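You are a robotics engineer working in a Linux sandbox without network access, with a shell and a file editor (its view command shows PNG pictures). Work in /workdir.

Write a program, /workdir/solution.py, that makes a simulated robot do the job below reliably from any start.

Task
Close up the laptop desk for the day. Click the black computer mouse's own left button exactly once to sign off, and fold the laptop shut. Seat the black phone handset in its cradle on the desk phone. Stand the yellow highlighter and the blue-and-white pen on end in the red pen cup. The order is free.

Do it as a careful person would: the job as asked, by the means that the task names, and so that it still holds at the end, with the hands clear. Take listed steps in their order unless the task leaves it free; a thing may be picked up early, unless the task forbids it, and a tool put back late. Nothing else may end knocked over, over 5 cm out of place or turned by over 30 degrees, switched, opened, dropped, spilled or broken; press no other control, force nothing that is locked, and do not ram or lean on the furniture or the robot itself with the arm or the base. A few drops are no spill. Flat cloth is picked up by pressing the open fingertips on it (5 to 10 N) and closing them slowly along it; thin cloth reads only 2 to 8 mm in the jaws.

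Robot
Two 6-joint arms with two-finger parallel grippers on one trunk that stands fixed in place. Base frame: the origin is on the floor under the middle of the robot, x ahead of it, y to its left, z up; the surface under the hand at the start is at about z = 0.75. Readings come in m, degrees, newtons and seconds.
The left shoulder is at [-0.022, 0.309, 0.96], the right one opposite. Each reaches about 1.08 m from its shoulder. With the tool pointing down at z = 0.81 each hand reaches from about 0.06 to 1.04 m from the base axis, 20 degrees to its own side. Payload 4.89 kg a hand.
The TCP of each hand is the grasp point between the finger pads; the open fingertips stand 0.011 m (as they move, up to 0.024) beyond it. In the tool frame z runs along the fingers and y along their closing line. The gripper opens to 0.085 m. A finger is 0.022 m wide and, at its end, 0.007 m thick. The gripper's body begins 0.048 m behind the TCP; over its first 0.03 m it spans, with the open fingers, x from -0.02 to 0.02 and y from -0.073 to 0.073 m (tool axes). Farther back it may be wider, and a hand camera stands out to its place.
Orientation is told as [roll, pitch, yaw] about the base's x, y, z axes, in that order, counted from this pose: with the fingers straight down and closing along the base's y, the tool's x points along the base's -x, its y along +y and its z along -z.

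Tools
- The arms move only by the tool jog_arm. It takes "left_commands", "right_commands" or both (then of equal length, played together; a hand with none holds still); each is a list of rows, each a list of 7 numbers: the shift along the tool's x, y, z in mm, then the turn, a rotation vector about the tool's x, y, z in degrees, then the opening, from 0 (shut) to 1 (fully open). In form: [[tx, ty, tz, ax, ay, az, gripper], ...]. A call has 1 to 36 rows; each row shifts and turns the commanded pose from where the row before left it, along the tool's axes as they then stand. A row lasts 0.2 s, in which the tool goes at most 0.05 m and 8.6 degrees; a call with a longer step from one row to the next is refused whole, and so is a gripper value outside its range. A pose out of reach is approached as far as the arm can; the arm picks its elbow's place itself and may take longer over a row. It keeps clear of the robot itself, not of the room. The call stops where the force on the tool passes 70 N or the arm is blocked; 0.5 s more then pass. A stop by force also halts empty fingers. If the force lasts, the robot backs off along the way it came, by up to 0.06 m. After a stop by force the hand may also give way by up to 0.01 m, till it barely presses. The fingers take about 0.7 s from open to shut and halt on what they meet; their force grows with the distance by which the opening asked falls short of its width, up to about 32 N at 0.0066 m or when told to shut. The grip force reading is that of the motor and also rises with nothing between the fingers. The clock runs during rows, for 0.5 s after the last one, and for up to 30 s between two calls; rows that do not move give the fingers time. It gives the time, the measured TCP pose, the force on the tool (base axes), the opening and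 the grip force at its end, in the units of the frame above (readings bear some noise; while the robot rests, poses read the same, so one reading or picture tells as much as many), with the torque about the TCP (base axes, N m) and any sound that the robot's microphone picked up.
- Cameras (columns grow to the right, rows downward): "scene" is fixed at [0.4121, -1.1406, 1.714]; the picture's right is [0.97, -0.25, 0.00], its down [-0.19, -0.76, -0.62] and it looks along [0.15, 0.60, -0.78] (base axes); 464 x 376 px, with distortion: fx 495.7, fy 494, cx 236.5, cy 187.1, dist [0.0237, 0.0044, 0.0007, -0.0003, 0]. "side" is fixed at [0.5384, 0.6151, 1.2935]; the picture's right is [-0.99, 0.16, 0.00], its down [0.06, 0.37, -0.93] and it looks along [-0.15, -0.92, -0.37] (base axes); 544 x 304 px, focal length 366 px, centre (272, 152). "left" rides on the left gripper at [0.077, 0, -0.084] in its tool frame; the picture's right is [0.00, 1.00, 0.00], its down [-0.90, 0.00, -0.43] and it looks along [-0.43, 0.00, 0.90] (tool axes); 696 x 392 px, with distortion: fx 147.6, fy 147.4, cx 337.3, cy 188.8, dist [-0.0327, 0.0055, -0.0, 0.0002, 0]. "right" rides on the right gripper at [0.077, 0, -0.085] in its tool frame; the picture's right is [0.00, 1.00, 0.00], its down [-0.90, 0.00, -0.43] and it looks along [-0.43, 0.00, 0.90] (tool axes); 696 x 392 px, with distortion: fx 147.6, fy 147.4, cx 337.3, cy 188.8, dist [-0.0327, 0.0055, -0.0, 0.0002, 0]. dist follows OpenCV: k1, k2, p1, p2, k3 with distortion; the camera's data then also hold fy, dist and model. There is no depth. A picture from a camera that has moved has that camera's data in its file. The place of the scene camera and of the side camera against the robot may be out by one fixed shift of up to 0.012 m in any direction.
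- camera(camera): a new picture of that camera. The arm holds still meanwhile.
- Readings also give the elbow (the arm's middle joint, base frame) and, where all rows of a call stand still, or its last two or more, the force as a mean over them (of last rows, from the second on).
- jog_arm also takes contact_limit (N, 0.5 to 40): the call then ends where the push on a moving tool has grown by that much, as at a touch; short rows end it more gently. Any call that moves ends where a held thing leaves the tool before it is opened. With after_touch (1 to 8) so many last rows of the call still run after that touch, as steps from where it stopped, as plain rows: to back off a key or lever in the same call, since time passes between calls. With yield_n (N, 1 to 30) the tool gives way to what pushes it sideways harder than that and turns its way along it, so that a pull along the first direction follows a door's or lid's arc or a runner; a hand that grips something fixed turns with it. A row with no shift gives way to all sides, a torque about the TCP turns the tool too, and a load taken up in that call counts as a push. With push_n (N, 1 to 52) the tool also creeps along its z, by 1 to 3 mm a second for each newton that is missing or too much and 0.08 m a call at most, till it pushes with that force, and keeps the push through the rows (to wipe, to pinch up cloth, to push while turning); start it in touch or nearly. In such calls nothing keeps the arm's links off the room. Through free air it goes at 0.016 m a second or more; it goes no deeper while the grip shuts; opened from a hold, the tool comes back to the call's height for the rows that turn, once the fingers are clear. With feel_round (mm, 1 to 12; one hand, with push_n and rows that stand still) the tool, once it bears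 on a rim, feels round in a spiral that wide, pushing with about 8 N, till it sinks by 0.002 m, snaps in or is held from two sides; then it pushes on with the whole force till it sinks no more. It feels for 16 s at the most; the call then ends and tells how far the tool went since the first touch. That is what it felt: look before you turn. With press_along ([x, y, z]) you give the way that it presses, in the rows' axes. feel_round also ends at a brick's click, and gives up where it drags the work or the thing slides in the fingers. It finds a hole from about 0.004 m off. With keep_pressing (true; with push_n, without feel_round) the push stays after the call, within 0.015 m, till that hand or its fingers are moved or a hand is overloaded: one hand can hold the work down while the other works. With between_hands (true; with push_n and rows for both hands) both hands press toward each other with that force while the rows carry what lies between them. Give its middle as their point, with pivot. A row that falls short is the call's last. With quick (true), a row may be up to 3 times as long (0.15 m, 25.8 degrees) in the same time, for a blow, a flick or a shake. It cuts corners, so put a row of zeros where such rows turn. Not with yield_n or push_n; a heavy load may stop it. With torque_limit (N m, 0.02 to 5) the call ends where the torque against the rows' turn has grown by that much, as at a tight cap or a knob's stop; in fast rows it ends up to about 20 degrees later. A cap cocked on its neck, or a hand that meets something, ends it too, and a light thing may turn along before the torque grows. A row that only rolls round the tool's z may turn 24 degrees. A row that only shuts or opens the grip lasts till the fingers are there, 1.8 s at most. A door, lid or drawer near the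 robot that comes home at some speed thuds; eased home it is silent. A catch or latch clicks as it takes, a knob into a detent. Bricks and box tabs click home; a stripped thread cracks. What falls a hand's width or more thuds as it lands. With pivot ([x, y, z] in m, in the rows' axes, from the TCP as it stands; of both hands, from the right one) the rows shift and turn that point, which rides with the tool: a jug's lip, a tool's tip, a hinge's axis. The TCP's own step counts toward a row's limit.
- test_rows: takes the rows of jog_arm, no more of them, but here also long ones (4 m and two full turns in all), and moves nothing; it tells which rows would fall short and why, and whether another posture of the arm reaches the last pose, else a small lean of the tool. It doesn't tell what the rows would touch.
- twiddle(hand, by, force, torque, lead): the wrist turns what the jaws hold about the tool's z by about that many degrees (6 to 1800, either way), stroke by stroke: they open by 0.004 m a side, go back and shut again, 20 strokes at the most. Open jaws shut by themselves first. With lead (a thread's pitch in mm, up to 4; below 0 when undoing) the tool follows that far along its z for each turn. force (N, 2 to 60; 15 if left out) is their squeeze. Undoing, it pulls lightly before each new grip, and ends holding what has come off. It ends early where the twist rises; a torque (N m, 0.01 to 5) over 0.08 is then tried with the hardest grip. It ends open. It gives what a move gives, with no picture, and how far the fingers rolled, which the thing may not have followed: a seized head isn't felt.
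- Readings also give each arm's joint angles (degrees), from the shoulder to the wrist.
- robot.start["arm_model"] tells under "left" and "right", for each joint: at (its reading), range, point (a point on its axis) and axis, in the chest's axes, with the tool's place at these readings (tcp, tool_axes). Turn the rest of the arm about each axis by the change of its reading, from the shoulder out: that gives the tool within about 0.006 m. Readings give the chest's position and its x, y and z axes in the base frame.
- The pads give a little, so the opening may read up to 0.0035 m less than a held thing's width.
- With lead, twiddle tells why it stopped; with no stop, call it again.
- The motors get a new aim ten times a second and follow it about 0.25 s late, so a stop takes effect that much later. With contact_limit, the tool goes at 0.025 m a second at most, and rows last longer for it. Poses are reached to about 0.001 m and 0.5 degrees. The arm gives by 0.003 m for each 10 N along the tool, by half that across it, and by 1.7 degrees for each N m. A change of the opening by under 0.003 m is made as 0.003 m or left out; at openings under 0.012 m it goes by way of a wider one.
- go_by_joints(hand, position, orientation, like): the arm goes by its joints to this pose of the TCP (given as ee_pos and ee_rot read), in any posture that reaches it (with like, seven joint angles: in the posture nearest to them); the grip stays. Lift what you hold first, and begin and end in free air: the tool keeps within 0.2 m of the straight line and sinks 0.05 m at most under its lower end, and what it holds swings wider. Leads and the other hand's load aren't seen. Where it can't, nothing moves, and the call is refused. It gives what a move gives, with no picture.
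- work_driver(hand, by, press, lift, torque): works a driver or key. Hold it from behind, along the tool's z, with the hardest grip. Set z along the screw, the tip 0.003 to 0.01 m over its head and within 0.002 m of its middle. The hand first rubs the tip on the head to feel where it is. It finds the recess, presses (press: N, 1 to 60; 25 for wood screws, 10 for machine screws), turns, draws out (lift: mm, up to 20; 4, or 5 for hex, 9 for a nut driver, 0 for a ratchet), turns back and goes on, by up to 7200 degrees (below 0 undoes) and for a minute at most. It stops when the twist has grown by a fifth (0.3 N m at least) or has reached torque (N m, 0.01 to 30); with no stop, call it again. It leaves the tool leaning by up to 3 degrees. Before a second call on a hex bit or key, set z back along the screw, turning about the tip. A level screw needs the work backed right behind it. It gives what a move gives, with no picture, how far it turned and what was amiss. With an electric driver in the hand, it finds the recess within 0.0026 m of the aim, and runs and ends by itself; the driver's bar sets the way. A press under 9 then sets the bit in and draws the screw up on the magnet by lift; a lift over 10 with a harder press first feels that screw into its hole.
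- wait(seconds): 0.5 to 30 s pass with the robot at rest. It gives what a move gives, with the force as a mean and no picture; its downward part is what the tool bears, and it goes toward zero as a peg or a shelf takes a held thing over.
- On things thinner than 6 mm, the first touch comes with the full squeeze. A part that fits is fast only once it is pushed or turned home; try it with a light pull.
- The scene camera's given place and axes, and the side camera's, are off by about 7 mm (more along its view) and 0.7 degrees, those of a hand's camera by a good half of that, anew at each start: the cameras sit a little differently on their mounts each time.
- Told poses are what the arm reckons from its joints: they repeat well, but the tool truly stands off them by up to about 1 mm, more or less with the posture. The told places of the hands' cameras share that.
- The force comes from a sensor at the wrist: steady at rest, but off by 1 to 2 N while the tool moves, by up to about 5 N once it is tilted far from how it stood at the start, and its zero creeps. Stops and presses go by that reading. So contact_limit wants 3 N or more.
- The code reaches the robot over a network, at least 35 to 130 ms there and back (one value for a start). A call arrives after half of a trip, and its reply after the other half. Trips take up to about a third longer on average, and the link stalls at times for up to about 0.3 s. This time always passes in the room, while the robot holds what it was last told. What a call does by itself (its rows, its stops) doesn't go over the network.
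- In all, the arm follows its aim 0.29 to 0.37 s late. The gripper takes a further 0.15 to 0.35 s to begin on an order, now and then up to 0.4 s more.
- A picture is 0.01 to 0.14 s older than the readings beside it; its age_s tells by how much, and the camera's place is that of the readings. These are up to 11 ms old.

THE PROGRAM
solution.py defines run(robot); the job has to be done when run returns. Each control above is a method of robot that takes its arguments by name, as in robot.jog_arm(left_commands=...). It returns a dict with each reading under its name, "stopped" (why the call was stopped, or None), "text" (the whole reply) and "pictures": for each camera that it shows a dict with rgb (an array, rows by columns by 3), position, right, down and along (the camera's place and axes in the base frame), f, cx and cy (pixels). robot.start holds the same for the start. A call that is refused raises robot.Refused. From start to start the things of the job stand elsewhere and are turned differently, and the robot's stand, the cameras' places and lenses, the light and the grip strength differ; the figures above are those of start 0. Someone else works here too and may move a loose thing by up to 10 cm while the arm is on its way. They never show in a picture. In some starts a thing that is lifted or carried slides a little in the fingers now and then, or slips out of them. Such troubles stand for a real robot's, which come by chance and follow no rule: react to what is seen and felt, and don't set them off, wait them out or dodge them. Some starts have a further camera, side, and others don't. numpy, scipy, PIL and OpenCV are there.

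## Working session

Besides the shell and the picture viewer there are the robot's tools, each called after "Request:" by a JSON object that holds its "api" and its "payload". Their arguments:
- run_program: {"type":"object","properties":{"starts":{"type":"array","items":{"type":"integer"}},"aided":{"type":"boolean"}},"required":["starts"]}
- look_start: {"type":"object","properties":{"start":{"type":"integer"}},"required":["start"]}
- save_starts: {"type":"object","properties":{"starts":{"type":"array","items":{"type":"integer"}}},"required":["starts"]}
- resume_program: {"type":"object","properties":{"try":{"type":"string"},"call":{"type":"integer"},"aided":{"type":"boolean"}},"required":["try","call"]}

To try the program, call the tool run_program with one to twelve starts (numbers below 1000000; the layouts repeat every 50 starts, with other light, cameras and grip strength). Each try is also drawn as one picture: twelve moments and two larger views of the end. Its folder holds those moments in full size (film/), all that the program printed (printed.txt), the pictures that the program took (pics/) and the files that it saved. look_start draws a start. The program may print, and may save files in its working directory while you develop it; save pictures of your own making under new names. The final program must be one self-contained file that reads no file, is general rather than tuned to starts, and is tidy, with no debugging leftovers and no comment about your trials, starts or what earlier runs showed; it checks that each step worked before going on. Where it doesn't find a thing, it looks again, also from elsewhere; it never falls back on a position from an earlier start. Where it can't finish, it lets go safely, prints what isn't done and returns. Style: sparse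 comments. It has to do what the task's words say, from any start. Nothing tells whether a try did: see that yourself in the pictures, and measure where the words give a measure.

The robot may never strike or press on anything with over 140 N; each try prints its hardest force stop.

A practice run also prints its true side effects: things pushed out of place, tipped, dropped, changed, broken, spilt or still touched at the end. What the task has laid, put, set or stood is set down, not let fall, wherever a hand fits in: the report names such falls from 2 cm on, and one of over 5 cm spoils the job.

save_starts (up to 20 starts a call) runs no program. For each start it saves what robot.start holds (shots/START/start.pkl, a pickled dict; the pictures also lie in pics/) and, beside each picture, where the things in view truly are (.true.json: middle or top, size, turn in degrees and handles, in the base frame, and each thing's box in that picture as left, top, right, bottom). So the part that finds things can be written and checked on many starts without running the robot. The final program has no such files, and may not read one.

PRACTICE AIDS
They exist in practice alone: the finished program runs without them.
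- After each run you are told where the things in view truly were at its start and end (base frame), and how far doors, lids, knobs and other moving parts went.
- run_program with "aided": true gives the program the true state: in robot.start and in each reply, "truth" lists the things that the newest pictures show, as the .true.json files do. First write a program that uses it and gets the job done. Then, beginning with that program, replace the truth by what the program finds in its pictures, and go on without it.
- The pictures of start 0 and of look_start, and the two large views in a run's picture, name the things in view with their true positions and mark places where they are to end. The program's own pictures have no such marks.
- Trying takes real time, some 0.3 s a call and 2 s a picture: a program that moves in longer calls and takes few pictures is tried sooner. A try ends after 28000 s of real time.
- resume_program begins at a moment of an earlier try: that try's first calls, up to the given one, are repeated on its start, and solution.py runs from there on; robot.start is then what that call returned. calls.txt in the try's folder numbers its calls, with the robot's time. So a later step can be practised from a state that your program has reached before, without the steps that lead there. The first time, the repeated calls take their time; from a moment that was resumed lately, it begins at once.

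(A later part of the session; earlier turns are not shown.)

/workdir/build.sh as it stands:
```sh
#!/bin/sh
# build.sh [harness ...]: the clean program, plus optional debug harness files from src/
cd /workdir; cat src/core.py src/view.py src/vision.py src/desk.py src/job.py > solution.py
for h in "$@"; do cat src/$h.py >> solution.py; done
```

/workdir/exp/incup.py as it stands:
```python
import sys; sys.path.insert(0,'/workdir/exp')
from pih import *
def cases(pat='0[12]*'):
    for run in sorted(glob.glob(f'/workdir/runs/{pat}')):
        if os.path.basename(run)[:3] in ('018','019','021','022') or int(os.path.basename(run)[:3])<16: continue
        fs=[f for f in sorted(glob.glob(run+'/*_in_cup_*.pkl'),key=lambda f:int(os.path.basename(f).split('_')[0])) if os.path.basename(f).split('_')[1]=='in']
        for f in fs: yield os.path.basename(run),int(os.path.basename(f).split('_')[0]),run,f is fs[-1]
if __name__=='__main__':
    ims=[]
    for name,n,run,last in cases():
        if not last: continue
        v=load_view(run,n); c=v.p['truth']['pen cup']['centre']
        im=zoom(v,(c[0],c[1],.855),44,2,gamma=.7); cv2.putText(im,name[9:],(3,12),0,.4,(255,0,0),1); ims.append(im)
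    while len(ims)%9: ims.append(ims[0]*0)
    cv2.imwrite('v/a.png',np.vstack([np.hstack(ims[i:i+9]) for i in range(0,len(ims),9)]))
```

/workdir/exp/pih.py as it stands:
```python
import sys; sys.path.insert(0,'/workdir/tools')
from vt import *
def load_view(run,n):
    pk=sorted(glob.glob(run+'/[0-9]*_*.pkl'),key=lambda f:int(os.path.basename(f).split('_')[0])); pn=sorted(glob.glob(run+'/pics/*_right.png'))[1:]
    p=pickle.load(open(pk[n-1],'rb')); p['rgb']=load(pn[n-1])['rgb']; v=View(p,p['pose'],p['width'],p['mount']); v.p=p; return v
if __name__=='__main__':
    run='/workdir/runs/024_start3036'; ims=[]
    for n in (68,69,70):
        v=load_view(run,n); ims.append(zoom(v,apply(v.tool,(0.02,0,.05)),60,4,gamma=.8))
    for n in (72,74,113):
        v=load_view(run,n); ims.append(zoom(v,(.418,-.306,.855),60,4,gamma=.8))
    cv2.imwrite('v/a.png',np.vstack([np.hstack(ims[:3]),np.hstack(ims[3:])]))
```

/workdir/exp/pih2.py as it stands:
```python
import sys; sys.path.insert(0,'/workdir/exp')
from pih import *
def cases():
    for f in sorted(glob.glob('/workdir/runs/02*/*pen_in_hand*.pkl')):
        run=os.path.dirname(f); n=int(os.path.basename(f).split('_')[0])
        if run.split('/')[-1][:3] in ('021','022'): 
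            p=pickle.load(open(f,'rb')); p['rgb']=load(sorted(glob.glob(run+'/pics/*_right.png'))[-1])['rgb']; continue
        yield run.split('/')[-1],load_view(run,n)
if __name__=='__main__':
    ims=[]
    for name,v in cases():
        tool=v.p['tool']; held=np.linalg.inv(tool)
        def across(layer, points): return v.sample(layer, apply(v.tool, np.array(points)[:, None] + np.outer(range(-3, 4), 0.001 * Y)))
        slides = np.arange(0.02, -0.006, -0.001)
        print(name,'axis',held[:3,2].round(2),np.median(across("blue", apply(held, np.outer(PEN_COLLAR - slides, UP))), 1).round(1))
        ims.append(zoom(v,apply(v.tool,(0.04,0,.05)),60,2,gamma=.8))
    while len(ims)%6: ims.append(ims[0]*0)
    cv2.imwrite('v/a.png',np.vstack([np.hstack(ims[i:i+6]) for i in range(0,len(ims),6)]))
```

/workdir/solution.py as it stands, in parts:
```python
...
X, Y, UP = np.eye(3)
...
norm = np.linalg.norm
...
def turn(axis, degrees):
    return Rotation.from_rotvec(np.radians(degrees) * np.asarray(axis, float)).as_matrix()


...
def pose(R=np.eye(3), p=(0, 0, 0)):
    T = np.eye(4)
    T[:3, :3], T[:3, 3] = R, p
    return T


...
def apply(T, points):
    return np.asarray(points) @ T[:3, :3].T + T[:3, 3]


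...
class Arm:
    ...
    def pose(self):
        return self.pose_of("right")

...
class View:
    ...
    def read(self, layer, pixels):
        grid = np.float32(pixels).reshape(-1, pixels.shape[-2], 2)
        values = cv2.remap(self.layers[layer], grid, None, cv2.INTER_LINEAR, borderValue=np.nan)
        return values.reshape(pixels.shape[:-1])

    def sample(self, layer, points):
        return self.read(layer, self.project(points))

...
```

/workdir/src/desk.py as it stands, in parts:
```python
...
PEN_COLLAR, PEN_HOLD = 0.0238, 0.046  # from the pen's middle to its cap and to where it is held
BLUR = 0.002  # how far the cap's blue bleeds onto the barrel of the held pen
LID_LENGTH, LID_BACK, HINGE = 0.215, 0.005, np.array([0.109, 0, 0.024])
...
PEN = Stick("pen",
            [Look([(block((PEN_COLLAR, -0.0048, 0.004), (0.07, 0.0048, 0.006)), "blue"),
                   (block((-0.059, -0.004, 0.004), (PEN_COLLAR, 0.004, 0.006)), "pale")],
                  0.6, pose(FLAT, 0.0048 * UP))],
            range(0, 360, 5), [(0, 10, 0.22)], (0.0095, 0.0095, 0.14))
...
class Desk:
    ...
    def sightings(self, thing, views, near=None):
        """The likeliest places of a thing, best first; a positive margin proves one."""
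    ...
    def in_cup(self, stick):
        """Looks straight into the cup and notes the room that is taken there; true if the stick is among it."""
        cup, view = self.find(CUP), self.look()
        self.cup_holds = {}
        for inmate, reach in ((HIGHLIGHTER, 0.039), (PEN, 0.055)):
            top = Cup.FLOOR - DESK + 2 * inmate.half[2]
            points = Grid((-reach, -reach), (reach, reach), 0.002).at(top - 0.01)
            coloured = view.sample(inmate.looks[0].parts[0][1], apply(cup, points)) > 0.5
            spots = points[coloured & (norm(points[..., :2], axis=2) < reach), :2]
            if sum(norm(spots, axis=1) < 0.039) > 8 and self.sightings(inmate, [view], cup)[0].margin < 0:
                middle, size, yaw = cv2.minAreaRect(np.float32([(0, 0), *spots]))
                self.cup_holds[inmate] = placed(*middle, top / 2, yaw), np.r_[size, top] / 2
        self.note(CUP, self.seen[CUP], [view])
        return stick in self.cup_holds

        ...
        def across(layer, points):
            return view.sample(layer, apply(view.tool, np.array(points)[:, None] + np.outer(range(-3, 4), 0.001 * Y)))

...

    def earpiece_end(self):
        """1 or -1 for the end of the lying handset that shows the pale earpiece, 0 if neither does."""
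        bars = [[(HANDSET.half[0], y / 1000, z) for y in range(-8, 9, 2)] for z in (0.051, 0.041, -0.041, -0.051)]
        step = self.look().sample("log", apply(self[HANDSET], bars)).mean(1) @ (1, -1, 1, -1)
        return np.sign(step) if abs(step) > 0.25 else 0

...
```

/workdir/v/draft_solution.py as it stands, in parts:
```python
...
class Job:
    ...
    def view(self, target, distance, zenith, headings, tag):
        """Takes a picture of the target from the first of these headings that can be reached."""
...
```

```bash
cd /workdir && cat src/core.py; ls exp; cat exp/pih3.py
```

```text
"""Closes up the laptop desk with the right arm: mouse click, laptop lid, handset, highlighter and pen."""
from collections import Counter, namedtuple
from functools import partial
from itertools import combinations, islice, product

import cv2
import numpy as np
from scipy.ndimage import maximum_filter
from scipy.optimize import least_squares
from scipy.spatial.transform import Rotation

X, Y, UP = np.eye(3)
DESK = 0.75
norm = np.linalg.norm


class Setback(Exception):
    """A step did not work and may be tried again."""


# ---------------------------------------------------------------- poses

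def turn(axis, degrees):
    return Rotation.from_rotvec(np.radians(degrees) * np.asarray(axis, float)).as_matrix()


def level(degrees):
    return turn(UP, degrees)[:, 0]


def bearing(v):
    return np.degrees(np.arctan2(v[1], v[0]))


def pose(R=np.eye(3), p=(0, 0, 0)):
    T = np.eye(4)
    T[:3, :3], T[:3, 3] = R, p
    return T


def placed(x, y, z, yaw):
    return pose(turn(UP, yaw), (x, y, z))


def shifted(T, v):
    T = T.copy()
    T[..., :3, 3] += v
    return T


def apply(T, points):
    return np.asarray(points) @ T[:3, :3].T + T[:3, 3]


def pointing(heading, tilt=0, roll=0):
    """Tool axes with the fingers tilted from straight down toward the heading."""
    return turn(UP, heading) @ turn(Y, 180 - tilt) @ turn(UP, roll)


def line(A, B, step=0.02, swing=4.0):
    spin = Rotation.from_matrix(A[:3, :3].T @ B[:3, :3]).as_rotvec()
    n = int(np.ceil(max(norm(B[:3, 3] - A[:3, 3]) / step, np.degrees(norm(spin)) / swing, 1)))
    s = np.linspace(0, 1, n + 1)[:, None]
    path = shifted(np.repeat(A[None], n + 1, 0), s * (B[:3, 3] - A[:3, 3]))
    path[:, :3, :3] = A[:3, :3] @ Rotation.from_rotvec(s * spin).as_matrix()
    return path


def sweep(A, B, bulge, long_way):
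    """From A to B, turning about the vertical by the short or the long way, and bowed out by bulge."""
    q = Rotation.from_matrix(B[:3, :3] @ A[:3, :3].T).as_quat(canonical=True)
    yaw = 2 * np.arctan2(q[2], q[3])
    lean = Rotation.from_matrix(turn(UP, -np.degrees(yaw)) @ B[:3, :3] @ A[:3, :3].T).as_rotvec()
    yaw -= long_way * np.copysign(2 * np.pi, yaw)
    way = B[:3, 3] - A[:3, 3]
    n = int(np.ceil(max((norm(way) + np.pi * norm(bulge)) / 0.02, np.degrees(np.hypot(yaw, norm(lean))) / 4, 1)))
    s = np.linspace(0, 1, n + 1)[:, None]
    path = shifted(np.repeat(A[None], n + 1, 0), s * way + np.sin(np.pi * s) * bulge)
    path[:, :3, :3] = (Rotation.from_rotvec(s * yaw * UP) * Rotation.from_rotvec(s * lean)).as_matrix() @ A[:3, :3]
    return path


# ---------------------------------------------------------------- shapes

class Box:
    def __init__(self, frame, low, high):
        low, high = np.array(low, float), np.array(high, float)
        self.inverse = np.linalg.inv(frame @ pose(p=(low + high) / 2))
        self.half = (high - low) / 2

    def distance(self, points):
        d = abs(apply(self.inverse, points)) - self.half
        return norm(np.maximum(d, 0), axis=-1) + np.minimum(d.max(-1), 0)


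class Cup:
    FLOOR, RIM, FOOT_RADIUS, RIM_RADIUS = DESK + 0.007, DESK + 0.105, 0.030, 0.0417

    def __init__(self, xy, hollow=False):
        self.xy, self.hollow = np.array(xy[:2]), hollow

    @classmethod
    def radius(cls, z):
        return np.interp(z, (DESK, cls.RIM), (cls.FOOT_RADIUS, cls.RIM_RADIUS))

    def distance(self, points):
        out = norm(points[..., :2] - self.xy, axis=-1) - self.radius(points[..., 2])
        out = abs(out) if self.hollow else np.maximum(out, 0)
        return np.hypot(out, np.maximum(points[..., 2] - self.RIM, 0)) - 0.0015


def balls(T, half, radius):
    """Spheres that fill a box."""
    ticks = [np.linspace(radius - h, h - radius, int(np.ceil(max(h - radius, 0) / radius)) + 1) for h in half]
    centres = apply(T, list(product(*ticks)))
    return np.c_[centres, np.full(len(centres), radius)]


# ---------------------------------------------------------------- the arm

FULL_WIDTH, NO_LOAD = 0.085, np.zeros((0, 4))
UPPER_ARM, FOREARM, ARM_OFFSET, WRIST, HAND = 0.425, 0.392, 0.134, 0.1, 0.242
GIVE = 0.00025  # metres per newton
JOINT_LOW = np.array([-150, -80, 8, -55, 15, -172])
JOINT_HIGH = np.array([150, 100, 160, 262, 165, 172])


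def fingertip(width):
    """How far the fingertips stand beyond the TCP."""
    return np.sqrt(0.0575 ** 2 - (width / 2 - 0.0055) ** 2) - 0.033


def hand_balls(width):
    a, e = width / 2, fingertip(width)
    knuckle = 0.8 * (1 - width / FULL_WIDTH) - 0.12
    crank = np.array([0.0306 + 0.0317 * np.cos(knuckle), -0.0835 + 0.0317 * np.sin(knuckle)])
    outer, inner = np.array([a + 0.0257, e - 0.051]), np.array([a + 0.0077, e - 0.0445])
    side = [(x, a + 0.0035, e - d, 0.0037) for x in (-0.0078, 0.0078) for d in (0.003, 0.012, 0.021, 0.030)]
    side += [(x, *(inner + s * (outer - inner)), 0.007) for x in (-0.007, 0.007) for s in (0, 0.5, 1)]
    side += [(x, *(outer + s * (crank - outer)), 0.009) for x in (-0.006, 0.006) for s in (0.35, 0.7, 1)]
    side += [(x, *(inner + s * ((0.013, -0.078) - inner)), 0.007) for x in (-0.013, 0.013) for s in (0, 0.35, 0.7)]
    side += [(0, 0.018, -0.085, 0.027), (-0.04, 0.007, -0.092, 0.016), (-0.04, 0.007, -0.11, 0.016)]
    middle = [(0, 0, z, 0.041) for z in (-0.115, -0.14, -0.165)] + [(0, 0, z, 0.046) for z in (-0.195, -0.225, -0.255)]
    middle += [(0.083, 0, -0.099, 0.026), (0.055, 0, -0.11, 0.014)]
    return np.vstack([side, np.array(side) * (1, -1, 1, 1), middle])


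def solve_joints(T, base):
    """Joint angles and link spheres of the elbow-up posture for a batch of tool poses."""
    z = T[:, :3, 2]
    w = T[:, :3, 3] - HAND * z - base
    pan = np.arctan2(w[:, 1], w[:, 0]) - np.arcsin(ARM_OFFSET / np.maximum(norm(w[:, :2], axis=1), ARM_OFFSET))
    ahead = np.stack([np.cos(pan), np.sin(pan), 0 * pan], 1)
    left = np.cross(UP, ahead)
    pitch = np.arctan2(-(z * ahead).sum(1), -z[:, 2])
    link = np.cos(pitch)[:, None] * ahead - np.sin(pitch)[:, None] * UP
    end = w - WRIST * link - ARM_OFFSET * left
    bend = np.arccos(np.clip(((end ** 2).sum(1) - UPPER_ARM ** 2 - FOREARM ** 2) / (2 * UPPER_ARM * FOREARM), -1, 1))
    lift = np.arctan2((end * ahead).sum(1), end[:, 2]) - np.arctan2(FOREARM * np.sin(bend),
                                                                    UPPER_ARM + FOREARM * np.cos(bend))
    roll = np.arctan2((T[:, :3, 1] * link).sum(1), -(T[:, :3, 0] * link).sum(1))
    yaw = np.arccos(np.clip((z * left).sum(1), -1, 1))
    q = np.degrees(np.stack([pan, lift, bend, lift + bend - pitch, yaw, roll], 1))
    q[:, 3] = (q[:, 3] + 76) % 360 - 76
    elbow = UPPER_ARM * (np.sin(lift)[:, None] * ahead + np.cos(lift)[:, None] * UP)
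    parts = [(elbow * s + 0.138 * left, 0.06) for s in np.linspace(0, 1, 8)]
    parts += [(elbow + s * left, 0.065) for s in (0.07, 0)]
    parts += [(elbow + (end - elbow) * s + 0.007 * left, 0.05 - 0.01 * s) for s in np.linspace(0.12, 0.88, 7)]
    parts += [(end + s * left, 0.041) for s in (-0.02, 0.01, 0.045)]
    parts += [(w - WRIST * link + s * left, 0.044) for s in (-0.05, -0.015, 0.02)]
    parts += [(w - s * link, 0.044) for s in (0.05, -0.015)]
    return q, np.stack([c for c, _ in parts], 1) + base, np.array([r for _, r in parts])


class Arm:
    """The right arm, with the obstacles that it has to keep clear of."""

    def __init__(self, robot):
        self.robot, self.reply = robot, robot.start
        self.base = np.add(robot.start["chest position"], robot.start["arm_model"]["right"]["point"][0])
        self.opening, self.clicks = FULL_WIDTH, 0
        self.load, self.load_width = NO_LOAD, 0
        self.obstacles = {
            "stand": [Box(pose(), (-0.3, -0.65, 0), (0.2, 0.65, 0.8)), Box(pose(), (-0.2, -0.06, 0), (0.04, 0.06, 2))],
            "desk": [Box(pose(), (-1, -2, 0), (2, 2, DESK))]}

    @property
    def pose(self):
        return self.pose_of("right")

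    @property
    def force(self):
        return np.array(self.reply["right_ft_force"])

    @property
    def width(self):
        return self.reply["right_width"]

    def pose_of(self, hand):
        R = Rotation.from_euler("xyz", self.reply[hand + "_ee_rot"], degrees=True).as_matrix()
        return pose(R @ pointing(0), self.reply[hand + "_ee_pos"])

    def clearance(self, T, opening=None, load=None, ignore=(), extra=()):
        """Free room at each tool pose; being 5 degrees from a joint's limit counts as 1 cm."""
        T = np.asarray(T)
        hand = np.vstack([hand_balls(self.opening if opening is None else opening),
                          self.load if load is None else load])
        q, links, link_radii = solve_joints(T, self.base)
        room = 0.002 * np.minimum(q - JOINT_LOW, JOINT_HIGH - q).min(1)
        ok = room > 0
        centres = np.concatenate([hand[:, :3] @ T[ok, :3, :3].transpose(0, 2, 1) + T[ok, None, :3, 3], links[ok]], 1)
        radii = np.r_[hand[:, 3], link_radii]
        shapes = [s for name, group in self.obstacles.items() if name not in ignore for s in group] + list(extra)
        for shape in shapes:
            room[ok] = np.minimum(room[ok], (shape.distance(centres) - radii).min(1))
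        # The hand also has to keep off the arm's own links, short of the wrist, and off its base.
        low = np.nonzero(hand[:, 2] > -0.17)[0]
        own = np.concatenate([links[ok, :-6], np.broadcast_to(self.base - 0.08 * UP, (ok.sum(), 1, 3))], 1)
        gaps = norm(centres[:, low, None] - own[:, None], axis=3) - hand[low, 3, None] - np.r_[link_radii[:-6], 0.09]
        room[ok] = np.minimum(room[ok], gaps.min((1, 2), initial=1) - 0.005)
        return room

    def path_clearance(self, path, **options):
        if len(path) > 1 and abs(np.diff(solve_joints(path, self.base)[0], axis=0)).max() > 25:
            return -1
        return self.clearance(path, **options).min()

    def swing(self, start, goals):
        """The largest joint move from the start to each goal."""
        q = solve_joints(np.array([start, *goals]), self.base)[0]
        return abs(q[1:] - q[0]).max(1)

    def route(self, goal, start=None, **options):
        """The lowest clear path to the goal, or None."""
        start = self.pose if start is None else start
        ends = self.clearance([start, goal], **options)
        if ends[1] < 0.002:
            return None
        best, best_room = None, min(0.006, ends.min() - 0.001)
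        low = min(start[2, 3], goal[2, 3])
        ways = [(rise, bulge) for rise in (0, 0.04, 0.08, 0.13, 0.19, 0.26)
                for bulge in [0 * X] + [r * level(a) for r in (0.06, 0.13) for a in range(0, 360, 60)]]
        for rise, bulge in sorted(ways, key=lambda way: way[0] + 0.6 * norm(way[1])):
            A, B = (shifted(T, max(low + rise - T[2, 3], 0) * UP) for T in (start, goal))
            for long_way in (False, True):
                path = np.concatenate([line(start, A)[:-1], sweep(A, B, bulge, long_way), line(B, goal)[1:]])
                room = self.path_clearance(path, **options)
                if room >= min(0.018, ends.min() - 0.001):
                    return path
                if room > best_room:
                    best, best_room = path, room
        return best

    def jog(self, rows, hand="right", **options):
        """Plays rows of shifts and turns; false if a call was stopped."""
        grip = self.opening / FULL_WIDTH if hand == "right" else 1
        rows = [[float(v) for v in (*row, grip)] for row in rows]
        for i in range(0, len(rows), 36):
            self.reply = self.robot.jog_arm(**{hand + "_commands": rows[i:i + 36]}, **options)
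            self.clicks += str(self.reply.get("heard")).count("click")
            empty = self.width < self.load_width - 0.004 or "left the tool" in str(self.reply["stopped"])
            if len(self.load) and empty:
                self.load = NO_LOAD
                raise Setback("it slipped out of the fingers")
            if self.reply["stopped"]:
                return False
        return True

    def follow(self, path, hand="right", **options):
        steps = np.linalg.inv(path[:-1]) @ path[1:]
        spins = Rotation.from_matrix(steps[:, :3, :3]).as_rotvec(degrees=True)
        return self.jog(np.c_[1000 * steps[:, :3, 3], spins], hand, **options)

    def move(self, goal, step=0.02, **options):
        return self.follow(line(self.pose, goal, step), **options)

    def reach(self, goal, margin=0):
        """Goes to the goal by a clear path; false if there is none."""
        path = self.route(goal) if self.clearance([goal])[0] > margin else None
        if path is None:
            return False
        if not self.follow(path[np.r_[0:len(path) - 1:2, -1]]) or norm(self.pose[:3, 3] - goal[:3, 3]) > 0.01:
            raise Setback("the arm was held up on its way")
        return True

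    def travel(self, goal):
        if not self.reach(goal):
            raise Setback("there is no clear way")

    def settle(self, goal):
        for _ in range(3):
            if norm(self.pose[:3, 3] - goal[:3, 3]) > 0.0008:
                self.move(goal)

    def lower(self, depth, limit, step=0.001):
        """Goes down till a touch; true if there was one."""
        return not self.move(shifted(self.pose, -depth * UP), step, contact_limit=limit)

    def rise(self, height):
        self.move(shifted(self.pose, height * UP))

    def ease(self, gap=0):
        """Takes the push off what the tool bears on, and rises by gap."""
        self.rise(gap + GIVE * max(self.force[2], 0))

    def open_if_empty(self):
        if not len(self.load):
            self.opening = FULL_WIDTH

    def grip(self, opening):
        self.opening = min(opening, FULL_WIDTH)
        self.jog([[0] * 6])
carve.py
conf.py
cupview.py
cw.py
cw2.py
cw3.py
dbg203.py
e1.py
e10.py
e2.py
e3.py
e36.py
e4.py
e5.py
face.py
heldpen.py
hl.py
hs_ear.py
hs_ends.py
hs_grille.py
incr.py
incup.py
incup2.py
lib.py
lying.py
misc1.py
mouse2.py
nearcup.py
phone2.py
phoneview.py
pih.py
pih2.py
pih3.py
rank.py
rank2.py
sights.py
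sights2.py
tourhand.py
import sys; sys.path.insert(0,'/workdir/exp')
from pih2 import *
def true_held(v):
    t=v.p['truth']['pen']; c=apply(np.linalg.inv(v.tool),t['centre']); held=np.linalg.inv(v.p['tool'])
    piv=apply(held,PEN_HOLD*UP); a=(piv-c)*(1,0,1); a/=norm(a)
    return pose(np.c_[np.cross(held[:3,1],a),held[:3,1],a],c*(1,0,1))
if __name__=='__main__':
  for name,v in cases():
    H=true_held(v)
    def across(layer, points): return v.sample(layer, apply(v.tool, np.array(points)[:, None] + np.outer(range(-3, 4), 0.001 * Y)))
    zs=np.arange(.005,.04,.0005); b=np.median(across('blue',apply(H,np.outer(zs,UP))),1)
    col=zs[(b>.5).argmax()] if (b>.5).any() else np.nan
    zs=np.arange(-.02,-.08,-.0005); P=apply(H,np.outer(zs,UP)); pale,red,yel=(across(l,P) for l in ('pale','red','yellow'))
    past=~((pale>.6)&(red<1)&(yel<1)).any(1)
    print(name,'collar %.1f tip %.1f'%(col*1000,zs[past.argmax()]*1000),'barrel pale min %.1f red %.1f yel %.1f'%(pale[:70].max(1).min(),red[:70].min(1).max(),yel[:70].min(1).max()),'true tip-planned',(apply(H,PEN.foot)-apply(np.linalg.inv(v.p['tool']),PEN.foot))*1000)
```

```bash
cd /workdir && cat src/view.py src/vision.py src/debug.py src/force.py
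```

```text
# ---------------------------------------------------------------- pictures

def hand_parts(width):
    """Convex pieces that cover the gripper, in the tool's frame."""
    a, e = width / 2, fingertip(width)
    finger = [(0.011, a, e), (0.011, a + 0.008, e), (0.011, a + 0.013, e - 0.04), (0.011, a, e - 0.04)]
    links = [(0.013, a, e - 0.04), (0.013, a + 0.033, e - 0.05), (0.02, 0.005, -0.08), (0.013, 0.072, -0.084)]
    body = [(0.027, 0.028, -0.061), (0.027, -0.028, -0.061), (0.04, 0.04, -0.11), (0.04, -0.04, -0.11)]
    return [np.vstack([part * (x, y, 1) for x in (1, -1)]) for part in np.array([finger, links, body]) for y in (1, -1)]


class View:
    """A picture of the hand's camera, split into layers that read NaN where the gripper is in the way."""

    def __init__(self, picture, tool, width, mount):
        axes = np.transpose([picture["right"], picture["down"], picture["along"]])
        self.told = pose(Rotation.from_matrix(axes).as_matrix(), picture["position"])
        self.tool, self.mount = tool, mount
        self.focal = np.array([picture["f"], picture.get("fy", picture["f"])])
        self.centre = np.array([picture["cx"], picture["cy"]])
        self.lens = picture.get("dist", np.zeros(5))
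        rgb = picture["rgb"].astype(np.float32)
        self.shape = rgb.shape[:2]
        hidden = np.zeros(self.shape, np.uint8)
        for part in hand_parts(width):
            cv2.fillConvexPoly(hidden, cv2.convexHull(np.int32(self.project(apply(tool, part)))), 1)
        hidden = cv2.dilate(hidden, np.ones((5, 5))) > 0
        grey = rgb.mean(2)
        plain = ~hidden & (np.ptp(rgb, axis=2) < 0.2 * grey)
        rgb /= np.median(rgb[plain & (grey >= np.percentile(grey[plain], 80))], axis=0)
        rgb[hidden] = np.nan
        (r, g, b), light = rgb.transpose(2, 0, 1), rgb.mean(2)
        self.layers = {"log": np.log(light + 0.05),
                       "dark": (0.78 - np.sqrt(light)) / 0.16,
                       "pale": (light - 0.1) / 0.15,
                       "red": ((r - np.maximum(g, b)) / (r + 0.2) - 0.05) / 0.15,
                       "yellow": ((np.minimum(r, g) - b) / (g + 0.3) - 0.08) / 0.15,
                       "blue": ((b - np.maximum(r, g)) / (b + 0.2) - 0.04) / 0.12}

    @property
    def camera(self):
        return self.told @ self.mount

    @property
    def origin(self):
        return self.camera[:3, 3]

    def ideal(self, points):
        local = apply(np.linalg.inv(self.camera), points)
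        return local[..., :2] / np.maximum(local[..., 2:], 1e-4)

    def project(self, points):
        xy = self.ideal(points)
        square = np.minimum((xy ** 2).sum(-1, keepdims=True), 12)
        k1, k2, p1, p2, k3 = self.lens
        scale = 1 + square * (k1 + square * (k2 + square * k3)) + 2 * (xy @ (p2, p1))[..., None]
        return np.clip((xy * scale + square * (p2, p1)) * self.focal + self.centre, -4000, 4000)

    def read(self, layer, pixels):
        grid = np.float32(pixels).reshape(-1, pixels.shape[-2], 2)
        values = cv2.remap(self.layers[layer], grid, None, cv2.INTER_LINEAR, borderValue=np.nan)
        return values.reshape(pixels.shape[:-1])

    def sample(self, layer, points):
        return self.read(layer, self.project(points))

    def covered(self, points, margin):
        """The pixels behind a convex body, grown or shrunk by a margin."""
        mask = np.zeros(self.shape, np.uint8)
        if abs(self.ideal(points)).max() < 20:
            cv2.fillPoly(mask, [np.int32(self.project(contour(points, self.ideal, 200)[0]) + 0.5)], 1)
        return (cv2.dilate if margin > 0 else cv2.erode)(mask, np.ones((2 * abs(margin) + 1,) * 2)) > 0


class Grid:
    """A level sheet of points."""

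    def __init__(self, low, high, step):
        self.low, self.step = np.array(low), step
        self.xy = np.stack(np.meshgrid(*(np.arange(a, b, step) for a, b in zip(low, high))), -1)

    def at(self, z):
        return np.dstack([self.xy, np.full(self.xy.shape[:2], z)])

    def point(self, cell, z):
        return np.r_[self.low + self.step * np.asarray(cell), z]


def matches(views):
    """Spots on the desk that two views share, each as placed by either view."""
    grid, z = Grid((0.15, -0.95), (1.05, 0.25), 0.002), DESK + 0.015
    sheets = []
    for view in views:
        sheet = view.sample("log", grid.at(z))
        seen = np.isfinite(sheet) & (norm(grid.xy - view.origin[:2], axis=2) < 1.5 * (view.origin[2] - z))
        sheet = cv2.GaussianBlur(np.nan_to_num(sheet), (0, 0), 0.8)
        sheet = np.uint8(np.clip(128 + 110 * (sheet - cv2.GaussianBlur(sheet, (0, 0), 6)), 0, 255))
        sheets.append((sheet, cv2.erode(np.uint8(seen), np.ones((17, 17)))))
    for i, j in combinations(range(len(views)), 2):
        (A, seen_a), (B, seen_b) = sheets[i], sheets[j]
        a = cv2.goodFeaturesToTrack(A, 120, 0.08, 6, mask=seen_a & seen_b, blockSize=7)
        if a is None:
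            continue
        b = cv2.calcOpticalFlowPyrLK(A, B, a, None, winSize=(15, 15), maxLevel=2)[0]
        back = cv2.calcOpticalFlowPyrLK(B, A, b, None, winSize=(15, 15), maxLevel=2)[0]
        for p, q, r in zip(a[:, 0], b[:, 0], back[:, 0]):
            if norm(p - r) < 0.3 and norm(p - q) < 10:
                patches = cv2.getRectSubPix(A, (13, 13), p), cv2.getRectSubPix(B, (13, 13), q)
                if cv2.matchTemplate(*patches, cv2.TM_CCOEFF_NORMED)[0, 0] > 0.85:
                    yield (views[i].told, views[j].told), (apply(np.linalg.inv(views[i].camera), grid.point(p, z)),
                                                           apply(np.linalg.inv(views[j].camera), grid.point(q, z)))


def nudge(x):
    """A pose from a shift in mm and a turn in degrees."""
    return pose(Rotation.from_rotvec(x[3:], degrees=True).as_matrix(), np.divide(x[:3], 1000))


def find_mount(views):
    """How the camera sits on the hand: the offset at which the rays to shared spots meet."""
    pairs = list(matches(views))
    if len(pairs) < 20:
        return np.eye(4)
    told, rays = (np.array(column) for column in zip(*pairs))
    rays /= norm(rays, axis=2, keepdims=True)

    def misses(x):
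        cameras = told @ nudge(x)
        u, v = np.einsum("nkij,nkj->kni", cameras[..., :3, :3], rays)
        base = cameras[:, 1, :3, 3] - cameras[:, 0, :3, 3]
        gap = (np.cross(u, v) * base).sum(1) / np.hypot(*(norm(np.cross(base, ray), axis=1) for ray in (u, v)))
        return np.r_[gap / 0.0014, x[:3] / 4, x[3:] / 0.4]

    rough = least_squares(misses, np.zeros(6), loss="soft_l1", f_scale=3).x
    return nudge(least_squares(misses, rough, loss="cauchy").x)


# ---------------------------------------------------------------- finding things

def block(low, high, radius=0):
    """Points that span a box with rounded edges."""
    core = np.array(list(product(*zip(np.add(low, radius), np.subtract(high, radius)))), float)
    out = np.array([d / norm(d) for d in product((-1, 0, 1), repeat=3) if any(d)])
    return (core[:, None] + radius * out).reshape(-1, 3) if radius else core


def rings(*sections):
    """Level ellipses, each given as height, half length and half width."""
    return np.array([level(a) * (rx, ry, 0) + z * UP for z, rx, ry in sections for a in range(0, 360, 15)])


def contour(points, flatten, count):
    """Even steps round the outline of a convex body, and the outward normals in the flattened picture."""
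    ring = points[cv2.convexHull(np.float32(flatten(points)), returnPoints=False)[:, 0]]
    ring = np.vstack([ring, ring[:1]])
    run = np.r_[0, np.cumsum(norm(np.diff(flatten(ring), axis=0), axis=1))]
    ticks = (np.arange(count) + 0.5 + np.array([[0], [-0.1], [0.1]])) * run[-1] / count
    spots, before, after = np.stack([np.interp(ticks, run, column) for column in ring.T], -1)
    tangent = flatten(after) - flatten(before)
    return spots, tangent[:, ::-1] * (1, -1) / np.maximum(norm(tangent, axis=1, keepdims=True), 1e-9)


def evidence(inner, outer):
    """Positive where an outline parts a thing from its ground, negative where the thing is missing."""
    return np.clip(inner - outer, -1, 1) - np.clip(1 - inner, 0, 1)


def each_layer(parts):
    """A part is a convex body and the layers that it shows in."""
    return [(points, layer) for points, *layers in parts for layer in layers]


def top_view(views, layer, grid, low, high):
    """A layer between two heights as seen from above; a dark thing has to be dark in every view."""
    levels = [grid.at(DESK + z) for z in np.linspace(low, high, 3 + int((high - low) / 0.04))[1:-1]]
    values = np.array([view.sample(layer, points) for view, points in product(views, levels)])
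    if layer in ("dark", "off mat"):
        return np.fmin.reduce(values)
    ranges = np.array([norm(points - view.origin, axis=2) for view, points in product(views, levels)])
    weights = np.isfinite(values) / ranges ** 4
    total = weights.sum(0)
    return np.float32((weights * np.nan_to_num(values)).sum(0) / np.where(total > 0, total, np.nan))


def peaks(scores, size):
    cells = np.argwhere(scores == maximum_filter(scores, size))
    return cells[np.argsort(-scores[tuple(cells.T)])]


def search(views, parts, grid, yaws):
    """Places of a thing on the desk, likeliest first, judged by its outline as seen from above."""
    total = np.zeros((len(yaws), *grid.xy.shape[:2]), np.float32)
    for points, layer in each_layer(parts):
        pad = int(norm(points[:, :2], axis=1).max() / grid.step) + 4
        sheet = top_view(views, layer, grid, points[:, 2].min(), points[:, 2].max())
        shifts = np.lib.stride_tricks.sliding_window_view(np.pad(sheet, pad, constant_values=np.nan), sheet.shape)
        inset = min(1.5, np.ptp(points[:, :2], axis=0).min() / grid.step / 2)
        for score, yaw in zip(total, yaws):
            spots, normals = contour(points @ turn(UP, yaw).T, lambda p: p[:, :2], 24)
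            inner, outer = (np.rint(spots[:, :2] / grid.step + d * normals).astype(int) + pad for d in (-inset, 2))
            score += np.nan_to_num(evidence(shifts[inner[:, 1], inner[:, 0]], shifts[outer[:, 1], outer[:, 0]])).mean(0)
    for k, row, column in peaks(total, (5, 7, 7)):
        yield placed(*grid.xy[row, column], DESK, yaws[k])


def search_post(views, grid):
    """Places of a tall, slim and dark thing, likeliest first, judged by the stripe that it makes in each view."""
    total = 0
    for view, z in product(views, (0.02, 0.055, 0.09, 0.125)):
        middle = grid.at(DESK + z)
        across = np.cross(middle - view.origin, UP)
        across *= 0.032 / (norm(across, axis=2, keepdims=True) + 1e-9)
        inner, left, right = (view.sample("dark", middle + side * across) for side in (0, 1, -1))
        total += np.nan_to_num(evidence(inner, np.fmax(left, right)))
    for (row, column), yaw in product(peaks(cv2.GaussianBlur(total, (0, 0), 1), 7), range(0, 180, 45)):
        yield placed(*grid.xy[row, column], DESK, yaw)


def profiles(views, parts, T, ticks):
    """What each view shows across the outline of each part, at these distances in pixels."""
    for view, (points, layer) in product(views, each_layer(parts)):
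        points = apply(T, points)
        if abs(view.ideal(points)).max() < 6:
            size = norm(np.ptp(view.project(points), axis=0))
            spots, normals = contour(points, view.project, int(np.clip(size, 8, 120)))
            values = view.read(layer, view.project(spots)[:, None] + ticks[:, None] * normals[:, None])
            seen = np.isfinite(values[:, abs(ticks) < 2]).all(1)
            if seen.any():
                yield view, spots[seen], normals[seen], values[seen]


def support(views, parts, T):
    """How well the pictures bear out a pose, from -0.3 to 1; a part that no view shows counts as 0."""
    scores = []
    for part in parts:
        found = [evidence(*values.T) for *_, values in profiles(views, [part], T, np.array([-1.5, 1.5]))]
        scores.append(sum(max(e.sum(), -0.3 * len(e)) for e in found) / (sum(map(len, found)) + 3))
    return np.mean(scores)


def fit(views, parts, T, reaches=(3, 2, 1.2, 0.7, 0.4)):
    """Shifts and turns a thing on the desk till its outlines lie on the edges in the pictures."""
    moves = np.eye(6)[[0, 1, 5]]
    steps = np.array(list(product((0, -0.33, 0.33, -0.67, 0.67, -1, 1), repeat=len(moves))))
    for reach in reaches:
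        middle = int(12 * reach) + 8
        trials = [T @ nudge(move) @ np.linalg.inv(T) for move in moves]
        rates, gains = [], []
        for view, spots, normals, values in profiles(views, parts, T, np.arange(-middle - 4, middle + 5) / 4):
            shifts = view.project(np.array([apply(trial, spots) for trial in trials])) - view.project(spots)
            rates.append((shifts * normals).sum(2).T)
            slope = np.nan_to_num((values[:, :-8] - values[:, 8:]) * np.clip(values[:, :-8], 0, 1))
            gains.append(slope / np.maximum(abs(slope).max(1, keepdims=True), 1))
        if not rates:
            break
        rates, gains = np.vstack(rates), np.vstack(gains)
        spread = rates.T @ rates / len(rates) + 0.01 * np.eye(len(moves))
        tries = reach * steps @ np.linalg.inv(np.linalg.cholesky(spread))
        cells = np.clip(np.rint(4 * tries @ rates.T).astype(int) + middle, 0, 2 * middle)
        T = T @ nudge(tries[gains[np.arange(len(gains)), cells].sum(1).argmax()] @ moves)
    return T


# ======== debug harness (not part of the program)
import pickle, sys as _sys
np.set_printoptions(precision=1, suppress=True, linewidth=200)
LOG = open('log.txt', 'a', buffering=1); TRUTH = {}; _print = print; STATE = {'n': 0, 'time': 0}
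def log(*a): LOG.write('%5.0f ' % STATE['time'] + ' '.join(map(str, a)) + '\n')
def print(*a): log('>>>', *a); _print(*a)
def true_frame(name):
    T = TRUTH
    try:
        if name == 'cup': return placed(*T['pen cup']['centre'][:2], DESK, 0)
        if name == 'mouse': t = T['computer mouse']; return placed(*t['centre'][:2], DESK, t['yaw'] + 90)
        if name == 'mat': t = T['mouse mat']; return placed(*t['centre'][:2], DESK, t['yaw'] + 90)
        if name == 'laptop': t = T['laptop lid']; return placed(t['pivot'][0] - .109, t['centre'][1], DESK, 0)
        if name == 'phone': t = T['phone cradle']; return placed(*t['top'][:2], DESK, t['yaw'] + 90)
        if name == 'handset': t = T['phone handset']; return placed(*t['centre'][:2], DESK, t['yaw'] + 90)
        if name == 'highlighter': t = T[name]; return placed(*(np.array(t['centre']) - .004 * level(t['yaw'] + 180))[:2], DESK, t['yaw'] + 180)
        if name == 'pen': t = T[name]; return placed(*t['centre'][:2], DESK, t['yaw'] - 90)
    except KeyError: return None
def error(name, F):
    G = true_frame(name)
    if G is None: return F[:2, 3].round(3).tolist(), round(bearing(F[:3, 0]))
    sym = {'cup': 1, 'mouse': 180, 'handset': 180, 'mat': 180}.get(name, 360); D = np.linalg.inv(G) @ F
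    return np.r_[D[:2, 3] * 1000, (bearing(D[:3, 0]) + sym / 2) % sym - sym / 2]
def after(cls, name, hook):
    f = getattr(cls, name)
    def g(s, *a, **k):
        r = f(s, *a, **k); hook(s, r, *a, **k); return r
    setattr(cls, name, g)
def callers():
    f, out = _sys._getframe(1), []
    while f:
        if f.f_code.co_name in ('tour', 'confirm', 'glimpse', 'in_cup', 'in_cradle', 'pen_in_hand'): out.append(f.f_code.co_name)
        if f.f_code.co_name in ('find', 'confirm', 'in_cup'): out.append((f.f_locals.get('thing') or f.f_locals.get('stick')).name)
        f = f.f_back
    return ' '.join(out)
_init = Job.__init__
def init(s, robot):
    _init(s, robot); s.arm.job = s
    def take(r):
        STATE['time'] = r.get('time', STATE['time'])
        for t in r.get('truth') or []:
            o = TRUTH.get(t['name']); c = lambda t: np.array(t.get('centre', t.get('top')))
            mine = s.held and t['name'].endswith(s.held.name)
            if o is not None and norm(c(o) - c(t)) > 0.0025 and t['name'] != 'laptop lid' and not mine and 'cap' not in t['name'] and ' key' not in t['name']:
                log('  moved', t['name'], c(o).tolist(), '->', c(t).tolist(), o.get('yaw'), t.get('yaw'), t.get('tilt'), 'tcp', r.get('right_ee_pos'))
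            TRUTH[t['name']] = t
    def held(r):
        t = TRUTH.get({'handset': 'phone handset'}.get(s.held.name, s.held.name)) if s.held else None
        if not t: return ''
        R = Rotation.from_euler('xyz', r['right_ee_rot'], degrees=True).as_matrix() @ pointing(0)
        out = 'in hand %s tilt %s' % ((np.subtract(t['centre'], r['right_ee_pos']) @ R) * 1000, t['tilt'])
        P = true_frame('phone')
        if s.held is HANDSET and P is not None and norm(np.subtract(t['centre'], P[:3, 3])[:2]) < .08:
            out += ' | uvz %s yaw %s q %s' % (apply(np.linalg.inv(P), t['centre']) * 1000 - (0, 0, 87), (t['yaw'] + 140 + 90) % 180 - 90, r['right_joint angles'][3])
        return out
    take(robot.start)
    jog, camera = robot.jog_arm, robot.camera
    def jog_arm(**a):
        r = jog(**a); take(r)
        if r['stopped'] and ('contact_limit' not in a or 'left the' in r['stopped']): log('  STOP', r['stopped'][:80], r.get('right_ee_pos'))
        if 'contact_limit' in a: log('   feel', a['contact_limit'], ('touch' if 'changed by as much' in r['stopped'] else r['stopped'][:90]) if r['stopped'] else 'free', r['right_ee_pos'], r['right_ft_force'], r['right_width'], held(r))
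        elif s.held is HANDSET and len(s.arm.load): log('     carry', r['right_ee_pos'], held(r))
        if r.get('heard'): log('  HEARD', r['heard'])
        return r
    def cam(**a):
        r = camera(**a); take(r); p = dict(r['pictures']['right']); p.pop('rgb'); STATE['n'] += 1
        p.update(tool=_sys._getframe(2).f_locals.get('tool'), pose=s.arm.pose, width=s.arm.width, truth=dict(TRUTH), tag=callers(), mount=s.desk.mount)
        pickle.dump(p, open('%02d_%s.pkl' % (STATE['n'], p['tag'].replace(' ', '_')), 'wb'))
        return r
    robot.jog_arm, robot.camera = jog_arm, cam
Job.__init__ = init
after(Desk, 'sightings', lambda s, r, th, views, near=None: log(' see', th.name, 'pic', STATE['n'], len(views), 'views look', [l is r[0].look for l in th.looks].index(True), 'margin %.2f/%.2f' % (r[0].margin, r[1].margin if len(r) > 1 else -9), error(th.name, r[0].frame)))
after(Desk, 'note', lambda s, r, th, *a: th is LAPTOP and log(' lid', s.lid_angle, TRUTH.get('laptop lid', {}).get('now')))
after(Desk, 'in_cup', lambda s, r, st: log(' in_cup', st.name, r, 'pic', STATE['n'], TRUTH.get(st.name, {}).get('tilt')))
after(Desk, 'in_cradle', lambda s, r: log(' in_cradle', r, 'pic', STATE['n'], {k: TRUTH.get('phone handset', {}).get(k) for k in ('centre', 'tilt')}))
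after(Job, 'pick', lambda s, r, st, T, g: log(' picked', st.name, 'width', r.width, 'axis tilt %.0f' % np.degrees(np.arccos(min(1, abs(r.tool[2, 2])))), (r.tool[:3, 3] - g.tool[:3, 3]) * 1000))
after(Desk, 'pen_in_hand', lambda s, r, tool: log(' pen_in_hand pic', STATE['n'], 'was', np.linalg.inv(tool)[:3, 3] * 1000, 'now', np.linalg.inv(r)[:3, 3] * 1000, 'true', apply(np.linalg.inv(s.arm.pose), TRUTH['pen']['centre']) * 1000, 'tip moved %.0f' % (1000 * norm(apply(np.linalg.inv(r), -.07 * UP) - apply(np.linalg.inv(tool), -.07 * UP)))))


# ======== forces the lay-aside paths once (not part of the program)
_cg, _once = Job.cup_grasp, set()
def cg(s, stick, T):
    if stick not in _once:
        _once.add(stick); return None
    return _cg(s, stick, T)
Job.cup_grasp = cg
```

```bash
cd /workdir && cat exp/pih2.py exp/incup2.py; ls runs | tail -40
```

```text
import sys; sys.path.insert(0,'/workdir/exp')
from pih import *
def cases():
    for f in sorted(glob.glob('/workdir/runs/02*/*pen_in_hand*.pkl')):
        run=os.path.dirname(f); n=int(os.path.basename(f).split('_')[0])
        if run.split('/')[-1][:3] in ('021','022'): 
            p=pickle.load(open(f,'rb')); p['rgb']=load(sorted(glob.glob(run+'/pics/*_right.png'))[-1])['rgb']; continue
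        yield run.split('/')[-1],load_view(run,n)
if __name__=='__main__':
    ims=[]
    for name,v in cases():
        tool=v.p['tool']; held=np.linalg.inv(tool)
        def across(layer, points): return v.sample(layer, apply(v.tool, np.array(points)[:, None] + np.outer(range(-3, 4), 0.001 * Y)))
        slides = np.arange(0.02, -0.006, -0.001)
        print(name,'axis',held[:3,2].round(2),np.median(across("blue", apply(held, np.outer(PEN_COLLAR - slides, UP))), 1).round(1))
        ims.append(zoom(v,apply(v.tool,(0.04,0,.05)),60,2,gamma=.8))
    while len(ims)%6: ims.append(ims[0]*0)
    cv2.imwrite('v/a.png',np.vstack([np.hstack(ims[i:i+6]) for i in range(0,len(ims),6)]))
import sys; sys.path.insert(0,'/workdir/exp')
from incup import *
rows={}
for name,n,run,last in cases():
    v=load_view(run,n); T=v.p['truth']
    cup=fit([v],CUP.looks[0].parts,placed(*T['pen cup']['centre'][:2],DESK,0))
    for inmate,reach in ((HIGHLIGHTER, 0.039), (PEN, 0.055)):
        if inmate.name not in T: continue
        t=T[inmate.name]; inside=norm(np.subtract(t['centre'],T['pen cup']['centre'])[:2])<.042 and abs(t['tilt']-90)>40
        top = Cup.FLOOR - DESK + 2 * inmate.half[2]
        points = Grid((-reach, -reach), (reach, reach), 0.002).at(top - 0.01)
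        coloured = v.sample(inmate.looks[0].parts[0][1], apply(cup, points)) > 0.5
        spots = points[coloured & (norm(points[..., :2], axis=2) < reach), :2]
        if len(spots)<=8:
            if inside: print('MISSED',name,n,inmate.name,len(spots))
            continue
        m=np.median(spots,0); r=[float(v.sample('red',apply(cup,[np.r_[m*min(1,R/norm(m)),top-.01]]))[0]) for R in (.028,.03,.032)]
        rows.setdefault((inmate.name,bool(inside)),[]).append([name,n,len(spots),int(sum(norm(spots,axis=1)<.039)),*np.round(r,1)])
for k,R in rows.items():
    print(k,len(R),'fewest',min(r[2] for r in R))
    for r in sorted(R,key=lambda r:-r[5] if k[1] else r[5])[:5]: print('  ',*r)
016_start67
017_start120
017_start172
017_start451
017_start509
017_start563
017_start614
017_start677
017_start735
018_start451
019_start451
020_start1002
020_start1053
020_start1105
020_start1156
020_start1207
020_start1260
020_start1311
020_start1362
020_start1415
020_start1466
020_start1518
020_start1569
021_start1260
022_start1518
023_start2021
023_start2073
023_start2124
023_start2175
023_start2228
023_start2279
023_start2330
023_start2382
023_start2434
023_start2486
023_start2537
023_start2589
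024_start2279
024_start3014
024_start3036
```

```bash
cd /workdir && cp -r src old/src_ctx8 && python3 - <<'E'
import re
s=open('src/desk.py').read()
a=s.index('        slides = np.arange(0.02, -0.006, -0.001)'); b=s.index('    def earpiece_end')
s=s[:a]+'''        slides = np.arange(0, 0.02, 0.001)
        capped = np.median(across("blue", apply(held, np.outer(PEN_COLLAR - BLUR - slides, UP))), 1) > 0.5
        slid, pivot = held @ pose(p=-slides[capped].max(initial=0) * UP), pose(p=apply(held, PEN_HOLD * UP))
        trials = [pivot @ pose(turn(Y, angle)) @ np.linalg.inv(pivot) @ slid for angle in range(-35, 12)]
        tips = [apply(T, PEN.foot - BLUR * UP) for T in trials]
        pale, red, yellow = (across(layer, tips) for layer in ("pale", "red", "yellow"))
        past_tip = ~((pale > 0.6) & (red < 1) & (yellow < 1)).any(1)
        return np.linalg.inv(trials[past_tip.argmax()]) if past_tip.any() else tool

'''+s[b:]
s=s.replace("BLUR = 0.002  # how far the cap's blue bleeds onto the barrel of the held pen","BLUR = 0.002  # how far the colours of the held pen bleed past its collar and its tip")
old=s[s.index('            if sum(norm(spots, axis=1) < 0.039) > 8'):s.index('                middle, size, yaw = cv2.minAreaRect')]
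new='''            if len(spots) <= 8 or self.sightings(inmate, [view], cup)[0].margin >= 0:
                continue
            # What stands inside hides the cup's red wall on its side; what leans on the outside does not.
            side = np.median(spots, 0)
            if view.sample("red", apply(cup, [[*side * 0.03 / max(norm(side), 0.03), top - 0.01]]))[0] < 1.6:
'''
s=s.replace(old,new)
open('src/desk.py','w').write(s)
E
./build.sh; sed -n '/def in_cup/,/def earpiece_end/p' src/desk.py; cat exp/pih.py exp/incup.py; awk 'length>120' solution.py
```

```text
    def in_cup(self, stick):
        """Looks straight into the cup and notes the room that is taken there; true if the stick is among it."""
        cup, view = self.find(CUP), self.look()
        self.cup_holds = {}
        for inmate, reach in ((HIGHLIGHTER, 0.039), (PEN, 0.055)):
            top = Cup.FLOOR - DESK + 2 * inmate.half[2]
            points = Grid((-reach, -reach), (reach, reach), 0.002).at(top - 0.01)
            coloured = view.sample(inmate.looks[0].parts[0][1], apply(cup, points)) > 0.5
            spots = points[coloured & (norm(points[..., :2], axis=2) < reach), :2]
            if len(spots) <= 8 or self.sightings(inmate, [view], cup)[0].margin >= 0:
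                continue
            # What stands inside hides the cup's red wall on its side; what leans on the outside does not.
            side = np.median(spots, 0)
            if view.sample("red", apply(cup, [[*side * 0.03 / max(norm(side), 0.03), top - 0.01]]))[0] < 1.6:
                middle, size, yaw = cv2.minAreaRect(np.float32([(0, 0), *spots]))
                self.cup_holds[inmate] = placed(*middle, top / 2, yaw), np.r_[size, top] / 2
        self.note(CUP, self.seen[CUP], [view])
        return stick in self.cup_holds

    def pen_in_hand(self, tool):
        """The pen can slide or droop in the fingers. Its cap shows the one, and its tip before the cup the other."""
        view, held = self.look(), np.linalg.inv(tool)

        def across(layer, points):
            return view.sample(layer, apply(view.tool, np.array(points)[:, None] + np.outer(range(-3, 4), 0.001 * Y)))

        slides = np.arange(0, 0.02, 0.001)
        capped = np.median(across("blue", apply(held, np.outer(PEN_COLLAR - BLUR - slides, UP))), 1) > 0.5
        slid, pivot = held @ pose(p=-slides[capped].max(initial=0) * UP), pose(p=apply(held, PEN_HOLD * UP))
        trials = [pivot @ pose(turn(Y, angle)) @ np.linalg.inv(pivot) @ slid for angle in range(-35, 12)]
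        tips = [apply(T, PEN.foot - BLUR * UP) for T in trials]
        pale, red, yellow = (across(layer, tips) for layer in ("pale", "red", "yellow"))
        past_tip = ~((pale > 0.6) & (red < 1) & (yellow < 1)).any(1)
        return np.linalg.inv(trials[past_tip.argmax()]) if past_tip.any() else tool

    def earpiece_end(self):
import sys; sys.path.insert(0,'/workdir/tools')
from vt import *
def load_view(run,n):
    pk=sorted(glob.glob(run+'/[0-9]*_*.pkl'),key=lambda f:int(os.path.basename(f).split('_')[0])); pn=sorted(glob.glob(run+'/pics/*_right.png'))[1:]
    p=pickle.load(open(pk[n-1],'rb')); p['rgb']=load(pn[n-1])['rgb']; v=View(p,p['pose'],p['width'],p['mount']); v.p=p; return v
if __name__=='__main__':
    run='/workdir/runs/024_start3036'; ims=[]
    for n in (68,69,70):
        v=load_view(run,n); ims.append(zoom(v,apply(v.tool,(0.02,0,.05)),60,4,gamma=.8))
    for n in (72,74,113):
        v=load_view(run,n); ims.append(zoom(v,(.418,-.306,.855),60,4,gamma=.8))
    cv2.imwrite('v/a.png',np.vstack([np.hstack(ims[:3]),np.hstack(ims[3:])]))
import sys; sys.path.insert(0,'/workdir/exp')
from pih import *
def cases(pat='0[12]*'):
    for run in sorted(glob.glob(f'/workdir/runs/{pat}')):
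        if os.path.basename(run)[:3] in ('018','019','021','022') or int(os.path.basename(run)[:3])<16: continue
        fs=[f for f in sorted(glob.glob(run+'/*_in_cup_*.pkl'),key=lambda f:int(os.path.basename(f).split('_')[0])) if os.path.basename(f).split('_')[1]=='in']
        for f in fs: yield os.path.basename(run),int(os.path.basename(f).split('_')[0]),run,f is fs[-1]
if __name__=='__main__':
    ims=[]
    for name,n,run,last in cases():
        if not last: continue
        v=load_view(run,n); c=v.p['truth']['pen cup']['centre']
        im=zoom(v,(c[0],c[1],.855),44,2,gamma=.7); cv2.putText(im,name[9:],(3,12),0,.4,(255,0,0),1); ims.append(im)
    while len(ims)%9: ims.append(ims[0]*0)
    cv2.imwrite('v/a.png',np.vstack([np.hstack(ims[i:i+9]) for i in range(0,len(ims),9)]))
```

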